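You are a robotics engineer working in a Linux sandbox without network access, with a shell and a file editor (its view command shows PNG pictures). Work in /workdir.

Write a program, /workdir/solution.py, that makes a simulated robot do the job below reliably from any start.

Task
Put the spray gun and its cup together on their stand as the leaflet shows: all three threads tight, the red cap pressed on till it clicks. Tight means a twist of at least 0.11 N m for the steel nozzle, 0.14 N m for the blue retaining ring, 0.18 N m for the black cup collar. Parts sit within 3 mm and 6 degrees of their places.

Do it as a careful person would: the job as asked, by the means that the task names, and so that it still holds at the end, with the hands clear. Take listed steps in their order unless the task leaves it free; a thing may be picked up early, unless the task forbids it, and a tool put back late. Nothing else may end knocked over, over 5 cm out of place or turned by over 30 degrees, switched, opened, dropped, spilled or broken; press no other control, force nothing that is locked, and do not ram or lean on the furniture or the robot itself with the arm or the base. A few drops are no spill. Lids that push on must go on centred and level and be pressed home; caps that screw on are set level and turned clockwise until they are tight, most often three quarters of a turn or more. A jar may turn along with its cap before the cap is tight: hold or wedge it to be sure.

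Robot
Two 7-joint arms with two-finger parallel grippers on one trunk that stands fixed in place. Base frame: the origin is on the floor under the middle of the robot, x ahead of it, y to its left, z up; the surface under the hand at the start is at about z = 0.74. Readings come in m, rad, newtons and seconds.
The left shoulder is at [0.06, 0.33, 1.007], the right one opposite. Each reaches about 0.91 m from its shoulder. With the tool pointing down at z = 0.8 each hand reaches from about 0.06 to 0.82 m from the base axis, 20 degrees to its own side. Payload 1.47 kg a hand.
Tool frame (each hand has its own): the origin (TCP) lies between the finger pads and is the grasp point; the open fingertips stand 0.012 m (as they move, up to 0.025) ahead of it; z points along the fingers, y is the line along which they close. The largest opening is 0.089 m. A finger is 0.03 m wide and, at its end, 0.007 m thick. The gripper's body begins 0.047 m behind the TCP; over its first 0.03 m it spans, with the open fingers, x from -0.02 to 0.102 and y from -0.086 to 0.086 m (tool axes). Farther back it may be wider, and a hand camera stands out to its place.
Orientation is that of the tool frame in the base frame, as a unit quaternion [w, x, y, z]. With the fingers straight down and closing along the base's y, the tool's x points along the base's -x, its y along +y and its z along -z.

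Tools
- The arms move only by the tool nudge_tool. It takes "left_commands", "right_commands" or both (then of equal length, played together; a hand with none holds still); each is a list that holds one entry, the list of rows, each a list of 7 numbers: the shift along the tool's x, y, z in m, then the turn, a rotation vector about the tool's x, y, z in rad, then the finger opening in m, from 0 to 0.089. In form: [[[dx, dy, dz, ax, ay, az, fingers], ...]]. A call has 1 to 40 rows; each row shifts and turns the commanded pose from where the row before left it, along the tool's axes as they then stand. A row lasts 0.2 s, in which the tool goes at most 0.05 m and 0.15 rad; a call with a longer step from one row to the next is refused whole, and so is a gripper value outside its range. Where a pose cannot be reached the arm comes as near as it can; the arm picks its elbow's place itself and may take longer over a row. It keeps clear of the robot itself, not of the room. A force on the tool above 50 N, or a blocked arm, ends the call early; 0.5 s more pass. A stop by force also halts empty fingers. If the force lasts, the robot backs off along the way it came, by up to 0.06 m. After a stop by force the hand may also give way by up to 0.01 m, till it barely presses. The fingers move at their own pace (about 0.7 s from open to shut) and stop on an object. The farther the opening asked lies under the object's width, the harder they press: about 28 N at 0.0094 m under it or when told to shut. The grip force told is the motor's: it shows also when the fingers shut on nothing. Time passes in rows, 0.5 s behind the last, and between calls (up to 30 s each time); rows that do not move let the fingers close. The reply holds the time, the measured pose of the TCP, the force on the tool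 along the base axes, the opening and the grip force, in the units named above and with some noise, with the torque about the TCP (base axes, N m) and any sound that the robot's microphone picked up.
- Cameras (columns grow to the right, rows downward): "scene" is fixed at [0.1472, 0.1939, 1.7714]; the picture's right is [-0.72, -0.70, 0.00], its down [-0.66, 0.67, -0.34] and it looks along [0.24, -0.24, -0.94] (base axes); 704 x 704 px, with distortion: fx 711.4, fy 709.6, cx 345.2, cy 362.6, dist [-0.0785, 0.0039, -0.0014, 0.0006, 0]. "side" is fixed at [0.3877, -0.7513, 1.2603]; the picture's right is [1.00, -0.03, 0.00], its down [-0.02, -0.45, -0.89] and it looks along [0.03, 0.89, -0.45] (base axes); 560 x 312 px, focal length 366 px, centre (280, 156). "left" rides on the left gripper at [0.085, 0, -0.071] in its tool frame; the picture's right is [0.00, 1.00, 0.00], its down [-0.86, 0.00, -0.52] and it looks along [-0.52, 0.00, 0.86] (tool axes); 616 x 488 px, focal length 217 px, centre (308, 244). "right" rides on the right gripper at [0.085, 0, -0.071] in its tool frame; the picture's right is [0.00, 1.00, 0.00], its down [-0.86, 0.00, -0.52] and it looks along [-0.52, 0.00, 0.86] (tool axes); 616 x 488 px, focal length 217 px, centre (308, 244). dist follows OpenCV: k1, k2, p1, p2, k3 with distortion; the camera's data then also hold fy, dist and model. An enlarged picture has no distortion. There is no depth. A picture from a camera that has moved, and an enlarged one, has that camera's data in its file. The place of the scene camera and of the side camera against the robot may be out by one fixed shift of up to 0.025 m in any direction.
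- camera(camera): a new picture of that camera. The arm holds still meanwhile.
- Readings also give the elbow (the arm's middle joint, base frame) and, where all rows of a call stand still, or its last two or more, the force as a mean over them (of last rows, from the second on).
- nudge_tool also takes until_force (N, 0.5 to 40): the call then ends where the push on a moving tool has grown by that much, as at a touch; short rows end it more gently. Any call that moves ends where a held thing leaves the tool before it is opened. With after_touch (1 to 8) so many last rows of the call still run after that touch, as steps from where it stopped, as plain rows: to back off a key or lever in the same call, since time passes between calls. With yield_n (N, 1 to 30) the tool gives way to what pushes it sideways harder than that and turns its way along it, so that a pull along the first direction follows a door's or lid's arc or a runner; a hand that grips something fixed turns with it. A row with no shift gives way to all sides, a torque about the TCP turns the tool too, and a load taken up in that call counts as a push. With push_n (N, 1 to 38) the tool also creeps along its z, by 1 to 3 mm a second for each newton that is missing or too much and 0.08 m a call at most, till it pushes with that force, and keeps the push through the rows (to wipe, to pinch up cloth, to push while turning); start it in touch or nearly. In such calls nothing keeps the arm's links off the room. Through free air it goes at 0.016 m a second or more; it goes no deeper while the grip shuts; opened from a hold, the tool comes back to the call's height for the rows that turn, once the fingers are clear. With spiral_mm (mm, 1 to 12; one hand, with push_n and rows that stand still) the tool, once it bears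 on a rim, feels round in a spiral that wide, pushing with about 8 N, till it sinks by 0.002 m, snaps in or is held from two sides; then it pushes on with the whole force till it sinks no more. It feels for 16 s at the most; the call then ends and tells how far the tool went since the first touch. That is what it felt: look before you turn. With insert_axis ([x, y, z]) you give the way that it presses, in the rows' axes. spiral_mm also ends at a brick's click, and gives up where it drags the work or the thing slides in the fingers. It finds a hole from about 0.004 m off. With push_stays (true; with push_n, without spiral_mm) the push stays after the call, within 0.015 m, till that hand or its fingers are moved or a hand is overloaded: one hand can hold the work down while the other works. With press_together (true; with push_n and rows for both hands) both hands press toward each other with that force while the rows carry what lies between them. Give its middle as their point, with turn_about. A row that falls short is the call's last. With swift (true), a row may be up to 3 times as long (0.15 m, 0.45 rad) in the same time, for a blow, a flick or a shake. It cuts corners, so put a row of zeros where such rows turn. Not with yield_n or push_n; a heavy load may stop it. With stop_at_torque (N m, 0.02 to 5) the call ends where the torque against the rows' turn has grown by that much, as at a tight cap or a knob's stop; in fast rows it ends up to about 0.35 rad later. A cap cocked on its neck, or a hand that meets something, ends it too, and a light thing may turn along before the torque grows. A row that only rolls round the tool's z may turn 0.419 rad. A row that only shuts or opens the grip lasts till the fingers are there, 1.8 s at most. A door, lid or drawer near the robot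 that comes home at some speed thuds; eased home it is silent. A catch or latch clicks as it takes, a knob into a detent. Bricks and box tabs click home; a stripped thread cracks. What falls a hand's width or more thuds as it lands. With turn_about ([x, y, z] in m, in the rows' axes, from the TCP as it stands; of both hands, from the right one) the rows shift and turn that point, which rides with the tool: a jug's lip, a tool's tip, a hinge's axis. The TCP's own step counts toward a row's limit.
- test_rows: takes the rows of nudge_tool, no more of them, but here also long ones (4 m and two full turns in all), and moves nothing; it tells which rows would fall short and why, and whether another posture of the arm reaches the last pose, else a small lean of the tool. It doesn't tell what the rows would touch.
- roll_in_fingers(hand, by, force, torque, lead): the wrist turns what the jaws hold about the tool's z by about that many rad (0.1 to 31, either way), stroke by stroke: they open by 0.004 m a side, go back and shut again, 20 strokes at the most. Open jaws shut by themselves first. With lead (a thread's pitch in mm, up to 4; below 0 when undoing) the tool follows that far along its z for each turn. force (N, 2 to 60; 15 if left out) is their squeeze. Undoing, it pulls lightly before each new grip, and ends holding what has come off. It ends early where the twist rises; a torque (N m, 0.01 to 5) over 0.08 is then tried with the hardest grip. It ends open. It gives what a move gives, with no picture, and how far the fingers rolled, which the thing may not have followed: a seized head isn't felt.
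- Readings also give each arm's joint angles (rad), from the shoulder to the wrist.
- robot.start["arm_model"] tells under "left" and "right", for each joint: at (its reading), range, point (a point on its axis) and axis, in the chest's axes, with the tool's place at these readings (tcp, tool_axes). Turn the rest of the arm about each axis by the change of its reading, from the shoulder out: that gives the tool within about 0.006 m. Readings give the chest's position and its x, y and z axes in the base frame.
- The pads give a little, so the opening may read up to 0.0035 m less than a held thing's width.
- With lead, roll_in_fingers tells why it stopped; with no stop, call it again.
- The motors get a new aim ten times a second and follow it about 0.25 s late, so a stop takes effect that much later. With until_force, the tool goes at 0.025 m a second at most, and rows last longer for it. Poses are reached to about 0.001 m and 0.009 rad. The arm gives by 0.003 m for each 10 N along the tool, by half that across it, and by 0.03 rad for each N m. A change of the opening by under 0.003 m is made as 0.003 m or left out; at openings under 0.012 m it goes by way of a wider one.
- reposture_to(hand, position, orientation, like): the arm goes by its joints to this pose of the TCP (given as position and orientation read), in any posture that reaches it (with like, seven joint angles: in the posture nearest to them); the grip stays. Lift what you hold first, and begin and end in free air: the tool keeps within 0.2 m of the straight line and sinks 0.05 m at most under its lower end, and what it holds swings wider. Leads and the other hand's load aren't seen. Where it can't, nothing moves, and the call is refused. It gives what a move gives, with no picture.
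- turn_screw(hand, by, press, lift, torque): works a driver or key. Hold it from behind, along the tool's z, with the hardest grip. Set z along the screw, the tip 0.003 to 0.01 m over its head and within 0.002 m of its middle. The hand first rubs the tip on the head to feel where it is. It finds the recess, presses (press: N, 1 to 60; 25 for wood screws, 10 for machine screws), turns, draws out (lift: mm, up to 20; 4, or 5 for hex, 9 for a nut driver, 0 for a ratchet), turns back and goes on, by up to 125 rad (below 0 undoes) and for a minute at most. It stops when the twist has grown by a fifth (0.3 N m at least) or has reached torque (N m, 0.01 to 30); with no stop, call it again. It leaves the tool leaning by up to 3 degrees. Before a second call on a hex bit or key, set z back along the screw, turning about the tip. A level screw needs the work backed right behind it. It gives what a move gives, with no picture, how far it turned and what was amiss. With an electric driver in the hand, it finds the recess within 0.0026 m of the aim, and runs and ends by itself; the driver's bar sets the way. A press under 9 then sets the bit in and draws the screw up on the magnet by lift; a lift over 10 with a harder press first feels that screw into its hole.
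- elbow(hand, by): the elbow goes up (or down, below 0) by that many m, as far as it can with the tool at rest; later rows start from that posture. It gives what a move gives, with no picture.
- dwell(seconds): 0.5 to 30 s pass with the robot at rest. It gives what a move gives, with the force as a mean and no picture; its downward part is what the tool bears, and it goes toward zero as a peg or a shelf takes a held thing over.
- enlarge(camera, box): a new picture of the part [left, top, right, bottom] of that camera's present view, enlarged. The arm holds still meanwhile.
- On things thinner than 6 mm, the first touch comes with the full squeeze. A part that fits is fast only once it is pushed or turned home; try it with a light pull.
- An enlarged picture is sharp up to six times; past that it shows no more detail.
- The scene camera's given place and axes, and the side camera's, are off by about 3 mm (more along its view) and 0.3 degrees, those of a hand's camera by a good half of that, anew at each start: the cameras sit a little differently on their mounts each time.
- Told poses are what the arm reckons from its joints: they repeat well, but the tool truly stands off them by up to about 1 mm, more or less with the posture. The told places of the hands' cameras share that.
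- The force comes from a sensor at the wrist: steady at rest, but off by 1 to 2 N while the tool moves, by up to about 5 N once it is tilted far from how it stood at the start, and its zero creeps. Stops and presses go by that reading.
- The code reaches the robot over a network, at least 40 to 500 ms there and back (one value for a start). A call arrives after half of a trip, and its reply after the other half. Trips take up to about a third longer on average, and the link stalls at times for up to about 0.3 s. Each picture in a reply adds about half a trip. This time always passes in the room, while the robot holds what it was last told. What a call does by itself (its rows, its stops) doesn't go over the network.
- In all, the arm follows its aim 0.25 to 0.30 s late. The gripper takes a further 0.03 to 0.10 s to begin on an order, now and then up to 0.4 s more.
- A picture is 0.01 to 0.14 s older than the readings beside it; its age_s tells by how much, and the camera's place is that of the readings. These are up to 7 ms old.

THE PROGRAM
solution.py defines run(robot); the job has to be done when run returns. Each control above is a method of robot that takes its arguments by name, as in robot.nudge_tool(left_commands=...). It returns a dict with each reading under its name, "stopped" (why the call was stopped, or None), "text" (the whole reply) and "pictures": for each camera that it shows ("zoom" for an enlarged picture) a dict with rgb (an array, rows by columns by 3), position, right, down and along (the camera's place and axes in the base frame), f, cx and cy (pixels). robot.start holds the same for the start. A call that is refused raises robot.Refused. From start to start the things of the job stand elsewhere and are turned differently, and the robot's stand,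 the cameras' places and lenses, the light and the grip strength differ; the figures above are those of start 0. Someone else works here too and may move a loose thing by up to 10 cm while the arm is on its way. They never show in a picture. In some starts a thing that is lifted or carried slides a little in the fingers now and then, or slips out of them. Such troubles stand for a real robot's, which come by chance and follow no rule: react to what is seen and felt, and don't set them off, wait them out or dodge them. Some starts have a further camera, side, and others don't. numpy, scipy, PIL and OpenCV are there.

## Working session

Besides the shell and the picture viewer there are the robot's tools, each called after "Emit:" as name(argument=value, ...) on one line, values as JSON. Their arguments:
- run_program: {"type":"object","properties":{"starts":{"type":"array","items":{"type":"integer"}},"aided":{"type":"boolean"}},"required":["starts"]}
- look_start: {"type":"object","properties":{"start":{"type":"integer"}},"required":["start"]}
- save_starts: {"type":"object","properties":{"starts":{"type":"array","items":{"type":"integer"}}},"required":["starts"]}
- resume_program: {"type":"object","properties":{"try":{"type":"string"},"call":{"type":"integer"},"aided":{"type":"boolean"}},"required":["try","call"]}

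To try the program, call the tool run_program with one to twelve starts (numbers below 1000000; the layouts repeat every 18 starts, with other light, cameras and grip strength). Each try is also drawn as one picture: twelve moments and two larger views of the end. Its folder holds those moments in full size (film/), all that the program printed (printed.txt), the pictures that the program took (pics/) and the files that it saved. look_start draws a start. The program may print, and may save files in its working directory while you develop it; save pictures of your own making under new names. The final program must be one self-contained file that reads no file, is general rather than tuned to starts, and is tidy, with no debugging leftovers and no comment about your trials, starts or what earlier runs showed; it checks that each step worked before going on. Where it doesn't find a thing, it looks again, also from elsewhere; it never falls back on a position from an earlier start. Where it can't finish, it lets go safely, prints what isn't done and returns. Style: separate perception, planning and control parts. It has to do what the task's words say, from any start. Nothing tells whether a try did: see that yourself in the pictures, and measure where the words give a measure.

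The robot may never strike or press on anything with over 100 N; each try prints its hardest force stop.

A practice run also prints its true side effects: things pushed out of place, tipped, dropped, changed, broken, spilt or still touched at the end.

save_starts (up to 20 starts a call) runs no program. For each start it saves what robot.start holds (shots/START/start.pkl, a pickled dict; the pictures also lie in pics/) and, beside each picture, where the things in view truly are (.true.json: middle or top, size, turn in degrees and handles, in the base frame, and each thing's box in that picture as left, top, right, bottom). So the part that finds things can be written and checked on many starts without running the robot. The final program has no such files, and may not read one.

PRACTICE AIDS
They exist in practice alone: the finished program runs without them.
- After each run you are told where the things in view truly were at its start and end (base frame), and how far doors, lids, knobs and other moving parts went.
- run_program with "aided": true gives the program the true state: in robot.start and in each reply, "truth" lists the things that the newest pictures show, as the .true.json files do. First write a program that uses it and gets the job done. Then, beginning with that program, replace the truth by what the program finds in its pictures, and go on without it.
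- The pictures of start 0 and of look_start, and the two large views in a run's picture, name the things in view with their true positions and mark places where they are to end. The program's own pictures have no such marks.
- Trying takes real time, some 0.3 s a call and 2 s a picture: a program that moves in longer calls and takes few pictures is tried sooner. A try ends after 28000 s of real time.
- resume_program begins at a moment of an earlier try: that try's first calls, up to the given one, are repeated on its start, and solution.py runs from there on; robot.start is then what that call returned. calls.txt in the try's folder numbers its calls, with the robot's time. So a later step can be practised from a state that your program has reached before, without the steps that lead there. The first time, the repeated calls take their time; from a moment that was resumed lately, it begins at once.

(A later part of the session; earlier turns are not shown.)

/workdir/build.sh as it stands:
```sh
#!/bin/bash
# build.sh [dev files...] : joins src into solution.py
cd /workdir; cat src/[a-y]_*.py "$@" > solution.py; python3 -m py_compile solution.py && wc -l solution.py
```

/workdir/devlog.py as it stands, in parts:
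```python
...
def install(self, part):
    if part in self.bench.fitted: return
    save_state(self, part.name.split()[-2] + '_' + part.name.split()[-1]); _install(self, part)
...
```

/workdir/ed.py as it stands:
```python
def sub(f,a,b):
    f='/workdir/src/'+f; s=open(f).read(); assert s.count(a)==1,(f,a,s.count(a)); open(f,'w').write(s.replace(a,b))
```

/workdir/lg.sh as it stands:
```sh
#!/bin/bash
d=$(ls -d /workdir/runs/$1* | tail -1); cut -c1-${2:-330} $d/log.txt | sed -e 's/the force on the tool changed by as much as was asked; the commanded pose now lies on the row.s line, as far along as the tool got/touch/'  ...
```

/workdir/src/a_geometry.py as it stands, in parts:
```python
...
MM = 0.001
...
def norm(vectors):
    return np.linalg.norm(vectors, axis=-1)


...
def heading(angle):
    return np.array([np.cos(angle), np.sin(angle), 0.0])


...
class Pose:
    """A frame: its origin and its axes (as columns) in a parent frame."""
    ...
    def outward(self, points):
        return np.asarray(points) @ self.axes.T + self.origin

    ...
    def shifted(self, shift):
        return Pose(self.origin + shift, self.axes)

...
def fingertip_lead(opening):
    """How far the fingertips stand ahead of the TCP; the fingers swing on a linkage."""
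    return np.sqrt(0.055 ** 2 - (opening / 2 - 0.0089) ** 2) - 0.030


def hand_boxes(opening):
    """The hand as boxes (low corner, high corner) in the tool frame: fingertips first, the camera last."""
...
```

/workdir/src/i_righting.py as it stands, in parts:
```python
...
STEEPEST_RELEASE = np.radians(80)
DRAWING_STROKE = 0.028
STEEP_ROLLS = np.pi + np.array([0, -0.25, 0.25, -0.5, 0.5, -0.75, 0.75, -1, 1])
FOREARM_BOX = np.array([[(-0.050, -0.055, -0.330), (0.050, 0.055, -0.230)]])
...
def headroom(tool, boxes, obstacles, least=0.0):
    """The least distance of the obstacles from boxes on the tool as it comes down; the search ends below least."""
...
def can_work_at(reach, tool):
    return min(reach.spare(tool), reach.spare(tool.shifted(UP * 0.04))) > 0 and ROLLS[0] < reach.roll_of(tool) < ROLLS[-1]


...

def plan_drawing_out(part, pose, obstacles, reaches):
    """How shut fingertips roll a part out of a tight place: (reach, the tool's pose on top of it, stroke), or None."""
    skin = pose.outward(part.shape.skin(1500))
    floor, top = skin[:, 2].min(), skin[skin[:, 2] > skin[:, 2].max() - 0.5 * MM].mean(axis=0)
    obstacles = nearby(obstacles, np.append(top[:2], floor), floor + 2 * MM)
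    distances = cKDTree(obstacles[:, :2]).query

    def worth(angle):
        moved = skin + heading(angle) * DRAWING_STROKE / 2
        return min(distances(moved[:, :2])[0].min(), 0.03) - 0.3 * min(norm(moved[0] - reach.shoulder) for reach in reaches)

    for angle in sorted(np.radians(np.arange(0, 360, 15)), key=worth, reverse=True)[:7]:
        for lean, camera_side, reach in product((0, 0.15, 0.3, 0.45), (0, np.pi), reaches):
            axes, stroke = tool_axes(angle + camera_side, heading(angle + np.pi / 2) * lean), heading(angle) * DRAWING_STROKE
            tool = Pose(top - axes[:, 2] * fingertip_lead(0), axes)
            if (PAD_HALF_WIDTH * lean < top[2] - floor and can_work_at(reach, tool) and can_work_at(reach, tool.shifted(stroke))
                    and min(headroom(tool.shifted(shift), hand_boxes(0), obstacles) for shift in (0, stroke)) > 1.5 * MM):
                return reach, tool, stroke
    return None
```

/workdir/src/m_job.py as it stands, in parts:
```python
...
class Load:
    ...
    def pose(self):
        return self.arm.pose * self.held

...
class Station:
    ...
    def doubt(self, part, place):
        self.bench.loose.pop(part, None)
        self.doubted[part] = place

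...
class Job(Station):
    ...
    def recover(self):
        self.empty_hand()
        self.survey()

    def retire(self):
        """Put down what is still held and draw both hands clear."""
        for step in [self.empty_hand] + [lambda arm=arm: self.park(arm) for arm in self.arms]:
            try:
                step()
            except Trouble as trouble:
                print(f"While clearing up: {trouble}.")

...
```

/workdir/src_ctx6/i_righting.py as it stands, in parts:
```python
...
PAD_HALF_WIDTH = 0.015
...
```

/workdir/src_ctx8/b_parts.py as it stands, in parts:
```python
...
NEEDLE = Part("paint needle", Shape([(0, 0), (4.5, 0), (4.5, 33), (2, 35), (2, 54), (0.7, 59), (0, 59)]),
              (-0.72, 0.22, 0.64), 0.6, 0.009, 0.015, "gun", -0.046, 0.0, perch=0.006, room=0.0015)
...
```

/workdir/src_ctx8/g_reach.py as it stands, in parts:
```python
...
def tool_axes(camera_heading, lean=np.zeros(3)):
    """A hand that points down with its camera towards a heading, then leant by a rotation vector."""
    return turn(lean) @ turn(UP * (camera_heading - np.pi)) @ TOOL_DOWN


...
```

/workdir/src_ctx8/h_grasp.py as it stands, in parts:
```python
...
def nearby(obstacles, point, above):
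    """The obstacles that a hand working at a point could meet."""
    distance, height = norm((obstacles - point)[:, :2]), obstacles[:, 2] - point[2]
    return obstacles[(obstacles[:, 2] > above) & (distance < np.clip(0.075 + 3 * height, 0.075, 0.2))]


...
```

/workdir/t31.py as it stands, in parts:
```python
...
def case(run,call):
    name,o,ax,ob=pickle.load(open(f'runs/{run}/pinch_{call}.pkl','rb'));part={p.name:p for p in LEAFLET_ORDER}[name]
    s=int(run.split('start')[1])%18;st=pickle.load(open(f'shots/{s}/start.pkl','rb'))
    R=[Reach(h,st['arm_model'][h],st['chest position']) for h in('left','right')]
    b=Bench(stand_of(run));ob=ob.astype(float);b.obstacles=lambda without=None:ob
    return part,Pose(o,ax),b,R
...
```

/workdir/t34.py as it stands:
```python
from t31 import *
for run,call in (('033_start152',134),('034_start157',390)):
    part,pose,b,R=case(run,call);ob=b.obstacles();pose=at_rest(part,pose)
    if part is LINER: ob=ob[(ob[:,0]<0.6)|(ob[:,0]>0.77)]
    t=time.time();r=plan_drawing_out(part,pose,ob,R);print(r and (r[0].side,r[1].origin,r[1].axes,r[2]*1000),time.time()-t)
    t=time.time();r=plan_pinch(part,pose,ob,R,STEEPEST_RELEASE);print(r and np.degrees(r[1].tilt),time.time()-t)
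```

Emit:
run_program(starts=[164], aided=true)

```text
start 164: the program ran to its end; ended at 483 s after 290 calls; force stops 0; side effects: none; picture: runs/035_start164/film.png
truly, at the start (base frame, m): needle spring middle [0.325, 0.122, 0.752], turned 162.0 degrees; paint needle middle [0.401, 0.026, 0.775], turned -87.0 degrees; white gasket middle [0.403, -0.028, 0.757], turned -87.0 degrees; black baffle ring middle [0.612, -0.118, 0.744], turned 122.0 degrees; brass air cap middle [0.388, -0.263, 0.758], turned -123.0 degrees; grey outer cup middle [0.627, 0.311, 0.772], turned -177.0 degrees; white cup liner middle [0.385, 0.156, 0.769], turned -160.0 degrees; green strainer middle [0.431, 0.287, 0.751], turned -159.0 degrees; yellow cup lid middle [0.381, -0.143, 0.758], turned -170.0 degrees; steel nozzle middle [0.455, -0.139, 0.752], turned 128.0 degrees; blue retaining ring middle [0.649, 0.066, 0.753], turned -148.0 degrees; black cup collar middle [0.645, 0.154, 0.748], turned -12.0 degrees; red spout cap middle [0.572, -0.207, 0.748], turned -100.0 degrees; parts block middle [0.401, 0.021, 0.748], turned -87.0 degrees
truly, at the end (base frame, m): needle spring middle [0.325, 0.122, 0.752], turned 162.0 degrees; paint needle middle [0.401, 0.026, 0.775], turned -87.0 degrees; white gasket middle [0.403, -0.028, 0.757], turned -87.0 degrees; black baffle ring middle [0.612, -0.118, 0.744], turned 122.0 degrees; brass air cap middle [0.388, -0.263, 0.758], turned -123.0 degrees; grey outer cup middle [0.627, 0.311, 0.772], turned -177.0 degrees; white cup liner middle [0.385, 0.156, 0.769], turned -160.0 degrees; green strainer middle [0.431, 0.287, 0.751], turned -159.0 degrees; yellow cup lid middle [0.381, -0.143, 0.758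], turned -170.0 degrees; steel nozzle middle [0.455, -0.139, 0.752], turned 128.0 degrees; blue retaining ring middle [0.649, 0.066, 0.753], turned -148.0 degrees; black cup collar middle [0.645, 0.154, 0.748], turned -12.0 degrees; red spout cap middle [0.572, -0.207, 0.748], turned -100.0 degrees; white mailer right front ear middle [0.358, 0.533, 0.741], turned to -0.0 degrees (shut 90.0, open 0.0); white mailer right inner wall middle [0.437, 0.469, 0.741], turned to 0.0 degrees (shut 90.0, open 0.0); white mailer right wall top middle [0.437, 0.498, 0.741], turned to 0.0 degrees (shut 90.0, open 0.0)
truly, parts that move: white mailer right front ear turns from 90 (shut) to 0 (open) degrees: -0 at the start, -0 to -0 on the way, -0 at the end; white mailer right inner wall turns from 90 (shut) to 0 (open) degrees: 0 at the start, 0 to 0 on the way, 0 at the end; white mailer right wall top turns from 90 (shut) to 0 (open) degrees: 0 at the start, 0 to 0 on the way, 0 at the end
  0.2 -0.4  1.9 -0.9  0.9  1.8] 1278 roll -1.0
[89] l 0.64 0.2 -1 1.3 OK [ 1.5  0.6 -1.1  2.  -1.1  0.8  2.1] 1239 roll -1.0
[94] l 0.64 0.2 -0.5 0.85 OK [ 0.3  0.1 -0.1  2.1 -1.2  0.4  1.6] 1294 roll -0.5
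[99] l 0.64 0.2 -0.5 1.3 OK [ 0.9  0.5 -0.3  2.2  1.1 -0.9 -0.4] 1246 roll -0.5
[104] l 0.64 0.2 0.5 0.85 OK [-0.7  0.1  0.9  2.1  1.1  0.4 -1.5] 1293 roll 0.5
[109] l 0.64 0.2 0.5 1.3 OK [-0.2  0.5  0.1  2.2 -1.1 -1.   0.5] 1246 roll 0.5
[114] l 0.64 0.2 1 0.85 OK [-0.5  0.3  0.5  1.9  0.9  0.9 -1.8] 1278 roll 1.0
[119] l 0.64 0.2 1 1.3 OK [-0.5  0.3  0.4  2.   1.4  1.1 -2.2] 1266 roll 1.0
[124] r 0.35 0.13 -1 0.85 OK [-0.1 -0.5  0.2  2.6  1.   1.2 -2. ] 1284 roll -1.0
[129] r 0.35 0.13 -1 1.3 OK [ 1.  -0.6 -1.   2.7  1.   1.  -2.2] 1261 roll -1.0
[134] r 0.35 0.13 1 0.85 OK [ 1.1 -0.5 -0.   2.7 -1.   1.2  1.9] 1285 roll 1.0
[139] r 0.35 0.13 1 1.3 OK [ 0.3 -0.6  0.9  2.8 -1.   1.   2.2] 1259 roll 1.0
[144] r 0.45 0.22 -1 0.85 OK [ 0.2 -0.4 -0.3  2.5  0.9  1.  -1.9] 1297 roll -1.0
[149] r 0.45 0.22 -1 1.3 OK [ 0.9 -0.5 -1.1  2.6  1.1  1.  -2.2] 1277 roll -1.0
[154] r 0.45 0.22 1 0.85 OK [ 0.2 -0.4  0.4  2.5 -0.9  0.9  1.9] 1296 roll 1.0
[159] r 0.45 0.22 1 1.3 OK [-0.4 -0.5  1.1  2.6 -1.1  1.   2.2] 1276 roll 1.0
[164] r 0.5 0.0 -1 0.85 OK [-0.1  0.1  0.5  2.1  1.   0.9 -1.8] 1292 roll -1.0
[169] r 0.5 0.0 -1 1.3 OK [-0.3  0.2  0.6  2.1  1.4  1.2 -2.3] 1281 roll -1.0
[174] r 0.5 0.0 -0.5 0.85 OK [ 1.4 -0.1 -0.8  2.3  1.2  0.4 -1.6] 1302 roll -0.5
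[179] r 0.5 0.0 -0.5 1.3 OK [-0.5  0.5  0.8  2.4 -1.1 -0.8  0.2] 1251 roll -0.5
[184] r 0.5 0.0 0.5 0.85 OK [-0.3 -0.1  1.   2.3 -1.1  0.3  1.5] 1301 roll 0.5
[189] r 0.5 0.0 0.5 1.3 OK [ 1.4  0.4 -0.3  2.3  1.1 -1.  -0.3] 1261 roll 0.5
[194] r 0.5 0.0 1 0.85 OK [ 1.5  0.1 -0.6  2.1 -1.   0.9  1.8] 1293 roll 1.0
[199] r 0.5 0.0 1 1.3 OK [ 1.4  0.2 -0.4  2.1 -1.4  1.2  2.3] 1283 roll 1.0
[204] r 0.64 0.2 -1 0.85 OK [-0.5  0.3  0.5  1.9  0.9  0.9 -1.8] 1278 roll -1.0
[209] r 0.64 0.2 -1 1.3 OK [-0.5  0.3  0.4  2.   1.4  1.1 -2.2] 1267 roll -1.0
[214] r 0.64 0.2 -0.5 0.85 OK [-0.7  0.1  0.9  2.1  1.1  0.4 -1.5] 1293 roll -0.5
[219] r 0.64 0.2 -0.5 1.3 OK [-0.2  0.5  0.   2.2 -1.1 -1.   0.5] 1247 roll -0.5
[224] r 0.64 0.2 0.5 0.85 OK [ 0.4  0.1 -0.1  2.1 -1.2  0.4  1.6] 1295 roll 0.5
[229] r 0.64 0.2 0.5 1.3 OK [ 0.8  0.5 -0.3  2.2  1.1 -0.9 -0.4] 1246 roll 0.5
[234] r 0.64 0.2 1 0.85 OK [ 0.9  0.3 -0.4  1.9 -0.9  0.9  1.8] 1279 roll 1.0
[239] r 0.64 0.2 1 1.3 OK [ 1.5  0.6 -1.1  2.  -1.1  0.8  2.1] 1238 roll 1.0
```

```bash
cd /workdir; python3 - <<'E'
s=open('src/i_righting.py').read();a=s.index('def plan_drawing_out')
s=s[:a]+'''def plan_drawing_out(part, pose, obstacles, reaches):
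    """How shut fingertips roll a part out of a tight place: (reach, the tool's pose on top of it, stroke), or None."""
    skin = pose.outward(part.shape.skin(1500))
    floor, top = skin[:, 2].min(), skin[skin[:, 2] > skin[:, 2].max() - 0.3 * MM].mean(axis=0)
    obstacles = nearby(obstacles, np.append(top[:2], floor), floor + 2 * MM)
    tree = cKDTree(obstacles[:, :2])

    def gain(angle):
        moved = skin + heading(angle) * 0.012
        room = min(tree.query(moved[:, :2])[0].mean(), 0.04)
        return room - 0.3 * min(norm(moved[0] - reach.shoulder) for reach in reaches)

    angles = sorted(np.radians(np.arange(0, 360, 15)), key=gain, reverse=True)[:7]
    for angle, length, lean, side, reach in product(angles, (0.028, 0.016), (0, 0.15, 0.3, 0.45), (0, np.pi), reaches):
        axes, stroke = tool_axes(angle + side, heading(angle + np.pi / 2) * lean), heading(angle) * length
        tool = Pose(top - axes[:, 2] * fingertip_lead(0), axes)
        if PAD_HALF_WIDTH * lean < top[2] - floor and all(
                can_work_at(reach, at) and headroom(at, hand_boxes(0), obstacles, 1.5 * MM) > 1.5 * MM
                for at in (tool, tool.shifted(stroke))):
            return reach, tool, stroke
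    return None
'''
s=s.replace('DRAWING_STROKE = 0.028\n','')
open('src/i_righting.py','w').write(s)
E
python3 t34.py; cat mkresume.py; ./lg.sh 033_start152 200 | sed -n 1,30p
```

```text
('left', array([0.47, 0.1 , 0.77]), array([[-0.99,  0.  ,  0.15],
       [-0.  ,  1.  , -0.  ],
       [-0.15, -0.  , -0.99]]), array([-16.,   0.,   0.])) 0.3441624641418457
None 5.683326005935669
('right', array([0.74, 0.04, 0.81]), array([[-0.87,  0.26,  0.42],
       [ 0.23,  0.97, -0.11],
       [-0.43,  0.  , -0.9 ]]), array([-27.05,   7.25,   0.  ])) 0.1387312412261963
23.598000852408006 12.58998966217041
import sys,pickle,zlib,base64,glob
f=glob.glob(f'/workdir/runs/{sys.argv[1]}*/state_*{sys.argv[2]}.pkl')[0];b=open(f,'rb').read()
open('/workdir/blob.py','w').write('\nBLOB = %r\n'%base64.b64encode(zlib.compress(b)).decode())
print(f,'call',pickle.loads(b)['call'])
[27] calibrate ([1.1, 0.6, 0.1, 0.4, 0.6, -2.3], [[519.5, 55.4, 884.0], [519.2, 160.4, 748.0]])
[43] calibrate ([1.5, -1.0, -4.0, 0.8, 0.7, 3.5], [[519.5, 55.3, 884.0], [519.5, 160.3, 748.0]])
[43] survey: missing [] sheets 1 clutter 9569 block True
[43] state needle_spring
[43] plan needle spring [465.0, 234.8, 740.0] left roll 0.9 lean 0 aside 0 room 16 t 62.9
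[49]   measure needle spring v049 ([464.5, 234.6, 740.0], 'shift', [-0.5, -0.2, 0.0], 0.74) true ([0.5, -0.6, 0.0], 0)
[51]   measure needle spring v051 ([464.7, 235.0, 740.0], 'shift', [0.1, 0.4, 0.0], 0.87) true ([0.3, -1.0, 0.0], 0)
[57]   in hand needle spring v057 w 0.0092 slide 0.0 match 0.84 true ([-1.0, 0.3, -0.2], 0)
[63]   in hand needle spring v063 w 0.0092 slide 0.2 match 0.96 true ([-0.6, 0.6, -0.5], 0)
[64]     left | the left tool went since the first touch: [-0.0006, -0.0001, -0.0085] stopped in row 3 (left hand): it sank and bears again, or is held from two sides; the commanded pose is
[65]   lowered [0.2, -0.0, -8.9] F [0.2 0.1 0.1]
[67] state paint_needle
[67] plan paint needle [406.2, 56.7, 746.0] left roll 0.9 lean 0 aside 0 room 4 t 114.7
[71]   measure paint needle v071 ([405.8, 56.3, 746.0], 'shift', [-0.4, -0.4, 0.0], 0.76) true ([1.2, -0.3, 0.0], 0)
[73]   measure paint needle v073 ([406.5, 56.0, 746.0], 'shift', [0.8, -0.2, 0.0], 0.82) true ([0.5, -0.0, 0.0], 0)
[80]     left | heard: thud stopped in row 5 (left hand): the held thing left the tool; the commanded pose is now the measured one | F [0.2, 0.0, -0.2]
[80] PRINT Trying again: the left arm was stopped: stopped in row 5 (left hand): the held thing left the tool; the commanded pose is now the measured one.
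[93] survey: missing [] sheets 2 clutter 9938 block True
[98]   fitted paint needle v098 rise 44.5 support 0.28 true ([-47.5, 52.6, -100.0], 90, -180.0)
[100]   fitted paint needle v100 rise 45.0 support 0.34 true ([-47.5, 52.6, -100.0], 90, -180.0)
[102]   fitted paint needle v102 rise 18.0 support 0.24 true ([-47.5, 52.6, -100.0], 90, -180.0)
[104]   fitted paint needle v104 rise 44.5 support 0.20 true ([-47.5, 52.6, -100.0], 90, -180.0)
[112]   anyhow paint needle v108 v110 v112 at [471.4, 95.3, 748.0] score 0.00 sup 0.50 tilt 87 mid [471.4, 108.6, 745.9] true ([0.6, -0.6, -0.9], 90)
[112]   pinch None None cpu 8
[112] PRINT Trying again: there is no room for the fingers at the paint needle.
[125] survey: missing [] sheets 2 clutter 9527 block True
[134]   anyhow paint needle v130 v132 v134 at [471.4, 97.3, 748.0] score 0.00 sup 0.53 tilt 89 mid [471.4, 108.4, 744.8] true ([0.6, -0.4, 0.2], 90)
[134]   pinch None None cpu 3
[134] PRINT Trying again: there is no room for the fingers at the paint needle.
[147] survey: missing [] sheets 2 clutter 9573 block True
```

```bash
cd /workdir; python3 mkresume.py 033_start152 paint_needle; sed -n 78,86p runs/033_start152/calls.txt | cut -c1-150; cat > ex16.py <<'E'
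def experiment(job):
    job.doubt(NEEDLE, np.array([0.47, 0.1, 0.75])); job.recover(); job.install(NEEDLE); job.retire()
E
./build.sh blob.py devlog.py ex16.py
```

```text
/workdir/runs/033_start152/state_paint_needle.pkl call 67
78 130.6 s enlarge
79 133.4 s nudge_tool
80 135.2 s nudge_tool
81 136.7 s nudge_tool
82 143.5 s reposture_to
83 144.8 s nudge_tool
84 151.5 s reposture_to
85 152.9 s nudge_tool
86 153.1 s enlarge
2326 solution.py
```

Emit:
resume_program(try="033_start152", call=84, aided=true)

```text
start 152: the program ran to its end; ended at 621 s after 152 calls; force stops 0; side effects: none; picture: runs/036_start152/film.png
truly, at the start (base frame, m): needle spring middle [0.465, 0.234, 0.752], turned 95.0 degrees; paint needle middle [0.407, 0.056, 0.775], turned -95.0 degrees; white gasket middle [0.402, 0.001, 0.757], turned -95.0 degrees; black baffle ring middle [0.353, -0.125, 0.744], turned 48.0 degrees; brass air cap middle [0.379, -0.191, 0.758], turned -32.0 degrees; grey outer cup middle [0.616, 0.116, 0.772], turned -15.0 degrees; white cup liner middle [0.617, 0.326, 0.769], turned 150.0 degrees; green strainer middle [0.385, 0.363, 0.751], turned 44.0 degrees; yellow cup lid middle [0.317, -0.014, 0.758], turned 165.0 degrees; steel nozzle middle [0.445, -0.097, 0.752], turned -111.0 degrees; blue retaining ring middle [0.618, 0.001, 0.753], turned -145.0 degrees; black cup collar middle [0.383, 0.216, 0.748], turned 163.0 degrees; red spout cap middle [0.462, 0.0, 0.748], turned -105.0 degrees; parts block middle [0.406, 0.051, 0.748], turned -95.0 degrees; white mailer right inner wall middle [0.437, 0.519, 0.741], turned to 0.0 degrees (shut 90.0, open 0.0); orange brush box middle [0.585, 0.475, 0.748], turned -6.0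 degrees
truly, at the end (base frame, m): needle spring middle [0.52, 0.055, 0.826], turned 85.0 degrees; paint needle middle [0.52, 0.055, 0.867], turned 70.0 degrees; white gasket middle [0.402, 0.001, 0.757], turned -95.0 degrees; black baffle ring middle [0.353, -0.125, 0.744], turned 48.0 degrees; brass air cap middle [0.379, -0.191, 0.758], turned -32.0 degrees; grey outer cup middle [0.616, 0.116, 0.772], turned -15.0 degrees; white cup liner middle [0.617, 0.326, 0.769], turned 150.0 degrees; green strainer middle [0.385, 0.363, 0.751], turned 44.0 degrees; yellow cup lid middle [0.317, -0.014, 0.758], turned 165.0 degrees; steel nozzle middle [0.445, -0.097, 0.752], turned -111.0 degrees; blue retaining ring middle [0.618, 0.001, 0.753], turned -145.0 degrees; black cup collar middle [0.383, 0.216, 0.748], turned 163.0 degrees; red spout cap middle [0.462, 0.0, 0.748], turned -105.0 degrees; white mailer right inner wall middle [0.437, 0.519, 0.741], turned to 0.0 degrees (shut 90.0, open 0.0); white mailer right front ear middle [0.358, 0.583, 0.741], turned to -0.0 degrees (shut 90.0, open 0.0); white mailer right wall top middle [0.437, 0.548, 0.741], turned to 0.0 degrees (shut 90.0, open 0.0)
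truly, parts that move: white mailer right inner wall turns from 90 (shut) to 0 (open) degrees: 0 at the start, 0 to 0 on the way, 0 at the end; white mailer right front ear turns from 90 (shut) to 0 (open) degrees: -0 at the start, -0 to -0 on the way, -0 at the end; white mailer right wall top turns from 90 (shut) to 0 (open) degrees: 0 at the start, 0 to 0 on the way, 0 at the end
[154] Trying again: the fingers did not close on the fallen paint needle.
```

```bash
cd /workdir; ./lg.sh 036_start152 250
```

```text
[77] survey: missing [] sheets 2 clutter 9360 block True
[77] state paint_needle
[86]   anyhow paint needle v082 v084 v086 at [471.4, 97.3, 748.0] score 0.00 sup 0.55 tilt 90 mid [471.4, 108.4, 744.5] true ([0.6, -0.4, 0.5], 90)
[86]   pinch None None cpu 6
[86]   draw out ('left', [467.9, 95.6, 772.9], 'lean', np.float64(8.59436692696228), [-16.0, 0.0, 0.0])
[90]     left |  | F [0.6, 0.3, 4.4]
[98]   anyhow paint needle v094 v096 v098 at [463.4, 108.4, 744.5] score 0.00 sup 0.45 tilt 90 mid [462.9, 108.4, 744.5] true ([1.1, -0.4, 0.5], 90)
[98]   pinch left roll 5.8 lean 30 slope 0 w 59.0 bite 2.5 cost 7.4 release 0 stands False [464.5, 108.4, 766.8] cpu 2
[109]   held v109 w 0.0592 true ([-0.8, -0.6, -0.1], 90)
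[109]   spot [492.6, -182.4, 740.0] roll 5.9 lean 0
[109] plan paint needle [492.6, -182.4, 740.0] right roll 0.4 lean 0 aside 0 room 29 t 292.9
[115]   set aside v115 [479.6, -208.6, 824.5] [ 0.76  0.89  0.17  1.09 -0.15  1.17 -2.68] true ([495.0, -184.0, 745.0], 90)
[125]   anyhow paint needle v121 v123 v125 at [493.1, -182.4, 824.4] score 0.00 sup 0.49 tilt 90 mid [494.7, -182.9, 744.5] true ([0.3, -1.1, 0.5], 90)
[125]   pinch right roll 0.8 lean 0 slope 0 w 59.0 bite 4.0 cost 6.5 release 0 stands False [503.6, -187.6, 761.5] cpu 1
[134]   held v134 w 0.0588 true ([-1.2, -0.2, -0.1], 90)
[134]   spot [571.8, -162.0, 740.0] roll 0.8 lean 0
[134] plan paint needle [571.8, -162.0, 740.0] right roll 0.9 lean 0 aside 0 room 27 t 376.4
[140]   set aside v140 [557.0, -186.9, 823.3] [ 0.29  0.39  0.01  1.9  -0.01  0.84 -2.29] true ([575.0, -163.0, 745.0], 90)
[147]   anyhow paint needle v143 v145 v147 at [572.1, -161.5, 823.3] score 0.00 sup 0.63 tilt 90 mid [574.3, -162.6, 744.5] true ([0.7, -0.4, 0.5], 90)
[147]   pinch right roll 2.4 lean 30 slope 0 w 9.0 bite 2.5 cost 3.0 release 59 stands True [573.0, -164.9, 770.0] cpu 0
[154] PRINT Trying again: the fingers did not close on the fallen paint needle.
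[167] survey: missing [] sheets 2 clutter 9598 block True
[175]   anyhow paint needle v171 v173 v175 at [507.9, -168.6, 748.0] score 0.00 sup 0.58 tilt 90 mid [513.4, -162.0, 744.5] true ([0.6, -0.0, 0.5], 90)
[175]   pinch right roll 2.4 lean 22 slope 0 w 9.0 bite 2.7 cost 3.5 release 65 stands True [510.4, -167.1, 769.5] cpu 0
[182]   held v182 w 0.0092 true ([-0.2, -0.5, -0.1], 90)
[182]   spot [571.8, -162.0, 740.0] roll 2.9 lean 65
[182] plan paint needle [571.8, -162.0, 740.0] right roll 2.5 lean 0 aside 0 room 21 t 525.1
[188]   set aside v188 [571.8, -162.3, 819.1] [ 0.68  0.2  -0.47  2.52  2.63  0.77 -2.82] true ([572.0, -163.0, 769.0], 0)
[196]   anyhow paint needle v192 v194 v196 at [572.8, -161.8, 848.6] score 0.00 sup 0.75 tilt 0 mid [571.2, -161.8, 769.5] true ([0.8, -1.2, -0.5], 0)
[196] plan paint needle [571.2, -161.8, 740.0] right roll 5.2 lean 0 aside 0 room 31 t 558.0
[196] plan paint needle [571.2, -161.8, 740.0] right roll 5.2 lean 0 aside 0 room 31 t 558.0
[198]   measure paint needle v198 ([570.9, -162.3, 740.0], 'shift', [-0.3, -0.5, 0.0], 0.86) true ([1.1, -0.7, 0.0], 0)
[200]   measure paint needle v200 ([571.3, -162.5, 740.0], 'shift', [0.5, -0.2, 0.0], 0.88) true ([0.7, -0.5, 0.0], 0)
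[207]   in hand paint needle v207 w 0.0092 slide -0.2 match 0.86 true ([0.2, -0.2, -0.2], 0)
[212]   lowered [0.2, -0.1, -14.4] F [-0.4  0.5 -0.7]
[215]   fitted paint needle v215 rise -0.5 support 0.69 true ([0.5, -0.3, 0.0], 0, 70.0)
```

```bash
cd /workdir; grep -E "^(14[7-9]|15[0-4]|17[6-9]|18[0-2]) " runs/036_start152/trace.txt | cut -c1-150; grep -h "  pinch\|did not close on the fallen" runs/03[0-4]*/log.txt | grep -v "None" | sed -E 's/\[[0-9]+\] +//; s/\[.*//' | awk '{printf "%s | ", $0}' | sed -e 's/pinch //g; s/roll [0-9.]* //g; s/left //g; s/right //g; s/stands //g;s/slope 0 //g' | fold -w 4000
```

```text
147 402.0 enlarge right [572.3, -161.5, 957.1] w 0.0299 0.0 F [-0.3, 0.3, -0.4] T [-0.04, -0.04, 0.0] J [0.672, 0.253, -0.394, 1.773, 0.106, 1.133, 1.
148 439.5 nudge_tool right [572.4, -164.7, 840.0] w 0.0167 0.1 F [-0.8, 0.3, -0.3] T [-0.04, -0.12, 0.06] J [0.48, 0.721, -0.058, 1.381, -0.257, 1.485
149 440.8 nudge_tool right [572.6, -164.9, 790.1] w 0.0167 0.1 F [-0.9, 0.1, -0.2] T [-0.02, -0.12, 0.05] J [0.471, 0.794, -0.051, 1.403, -0.258, 1.39
150 442.0 nudge_tool right [573.0, -164.7, 789.7] w 0.0167 0.0 F [-1.0, 0.2, -0.3] T [-0.04, -0.14, 0.07] J [0.473, 0.791, -0.054, 1.414, -0.26, 1.381
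151 444.1 nudge_tool right [573.2, -164.6, 770.5] w 0.0167 0.1 F [-0.8, 0.2, -0.4] T [-0.04, -0.12, 0.06] J [0.473, 0.819, -0.052, 1.421, -0.265, 1.34
152 445.7 nudge_tool right [573.1, -164.6, 770.5] w 0.002 0.0 F [-0.9, 0.3, -0.4] T [-0.06, -0.12, 0.06] J [0.473, 0.819, -0.052, 1.421, -0.265, 1.344
153 447.2 nudge_tool right [573.1, -164.6, 770.5] w 0.0173 0.1 F [-0.7, 0.2, -0.3] T [-0.04, -0.11, 0.05] J [0.473, 0.819, -0.052, 1.421, -0.265, 1.34
154 448.8 nudge_tool right [573.2, -165.2, 839.7] w 0.0173 0.0 F [-0.8, 0.2, -0.4] T [-0.04, -0.11, 0.06] J [0.475, 0.721, -0.051, 1.381, -0.264, 1.48
176 517.4 nudge_tool right [509.6, -166.4, 839.1] w 0.0173 0.2 F [-0.6, 0.3, -0.3] T [-0.05, -0.09, 0.02] J [0.211, 0.445, 0.271, 1.824, -0.342, 1.25,
177 518.7 nudge_tool right [510.4, -166.8, 789.3] w 0.0173 0.0 F [-1.0, 0.5, -0.5] T [-0.08, -0.13, 0.05] J [0.218, 0.531, 0.253, 1.852, -0.374, 1.14,
178 520.8 nudge_tool right [511.2, -167.8, 769.3] w 0.0173 0.0 F [-0.8, 0.6, -0.3] T [-0.09, -0.12, 0.05] J [0.222, 0.569, 0.244, 1.855, -0.389, 1.1, 
179 522.0 nudge_tool right [510.5, -166.7, 769.4] w 0.0173 0.1 F [-0.8, 0.3, -0.4] T [-0.06, -0.11, 0.05] J [0.223, 0.567, 0.246, 1.859, -0.391, 1.098
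180 523.5 nudge_tool right [510.6, -166.7, 769.4] w 0.0092 21.5 F [-0.8, 0.4, -0.4] T [-0.07, -0.11, 0.05] J [0.223, 0.567, 0.246, 1.859, -0.391, 1.09
181 525.1 nudge_tool right [509.8, -166.7, 839.8] w 0.0092 21.2 F [-0.8, 0.5, -0.6] T [-0.08, -0.11, 0.05] J [0.213, 0.447, 0.267, 1.822, -0.34, 1.251
182 525.1 enlarge right [509.8, -166.7, 839.8] w 0.0092 21.2 F [-0.8, 0.5, -0.6] T [-0.08, -0.11, 0.05] J [0.213, 0.447, 0.267, 1.822, -0.34, 1.251, -
lean 30 w 9.0 bite 2.5 cost 3.6 release 59 True  | lean 6 w 51.6 bite 15.0 cost 0.4 release 0 True  | lean 2 w 9.0 bite 13.4 cost 0.6 release 14 True  | PRINT Trying again: the fingers did not close on the fallen paint needle. | lean 29 w 9.0 bite 2.5 cost 3.6 release 59 True  | lean 29 w 42.4 bite 14.3 cost 5.9 release 59 False  | lean 23 w 42.4 bite 14.3 cost 1.0 release 67 True  | lean 21 w 9.0 bite 3.1 cost 2.7 release 67 True  | lean 22 w 30.0 bite 5.5 cost 1.8 release 65 True  | lean 30 slope -29 w 21.8 bite 2.6 cost 5.5 release 65 True  | PRINT Trying again: the fingers did not close on the fallen red spout cap. | lean 30 w 27.0 bite 6.3 cost 1.6 release 67 True  | lean 28 w 9.0 bite 2.5 cost 2.9 release 59 True  | lean 22 w 21.8 bite 4.9 cost 2.2 release 65 True  | lean 26 w 9.0 bite 2.5 cost 2.9 release 59 True  | lean 0 w 9.0 bite 2.5 cost 6.3 release 80 True  | lean 22 w 9.0 bite 2.6 cost 3.0 release 67 True  | lean 21 w 21.0 bite 6.9 cost 6.0 release 7 False  | lean 14 w 21.0 bite 5.2 cost 2.6 release 66 True  | lean 29 slope 28 w 9.0 bite 4.4 cost 4.7 release 59 True  | lean 29 w 51.6 bite 14.0 cost 1.0 release 59 True  | lean 22 w 51.6 bite 15.0 cost 1.0 release 67 True  | TROUBLE the fingers did not close on the fallen grey outer cup | lean 14 w 51.6 bite 14.4 cost 1.1 release 75 True  | PRINT grey outer cup ( |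 lean 11 w 50.4 bite 12.6 cost 1.1 release 75 True  | lean 24 w 42.4 bite 11.9 cost 6.1 release 67 False  | lean 36 w 42.4 bite 14.8 cost 1.9 release -35 True  | lean 26 w 9.0 bite 4.0 cost 2.3 release 59 True  | lean 13 w 21.0 bite 3.8 cost 5.4 release 68 True  | lean 23 w 59.6 bite 10.4 cost 6.2 release 67 False  | lean 7 w 59.6 bite 13.8 cost 1.9 release 66 True  | lean 22 w 21.8 bite 7.1 cost 6.5 release 66 False  | lean 16 w 21.8 bite 5.6 cost 2.4 release 66 True  | lean 22 w 9.0 bite 3.1 cost 2.7 release 67 True  | lean 33 w 27.0 bite 4.5 cost 1.9 release 59 True  | lean 14 w 51.6 bite 15.0 cost 1.1 release 75 True  | lean 34 w 9.0 bite 3.5 cost 2.3 release 52 True  | lean 11 w 9.0 bite 13.0 cost 0.5 release 0 True  | lean 21 w 21.0 bite 5.5 cost 4.8 release 65 True  | lean 23 slope -14 w 44.2 bite 6.3 cost 6.1 release 14 False  | lean 26 w 50.4 bite 15.0 cost 0.9 release 59 True  | lean 21 w 21.8 bite 7.9 cost 6.5 release 65 False  | 
```

```bash
cd /workdir
./build.sh devlog.py
```

```text
2322 solution.py
```

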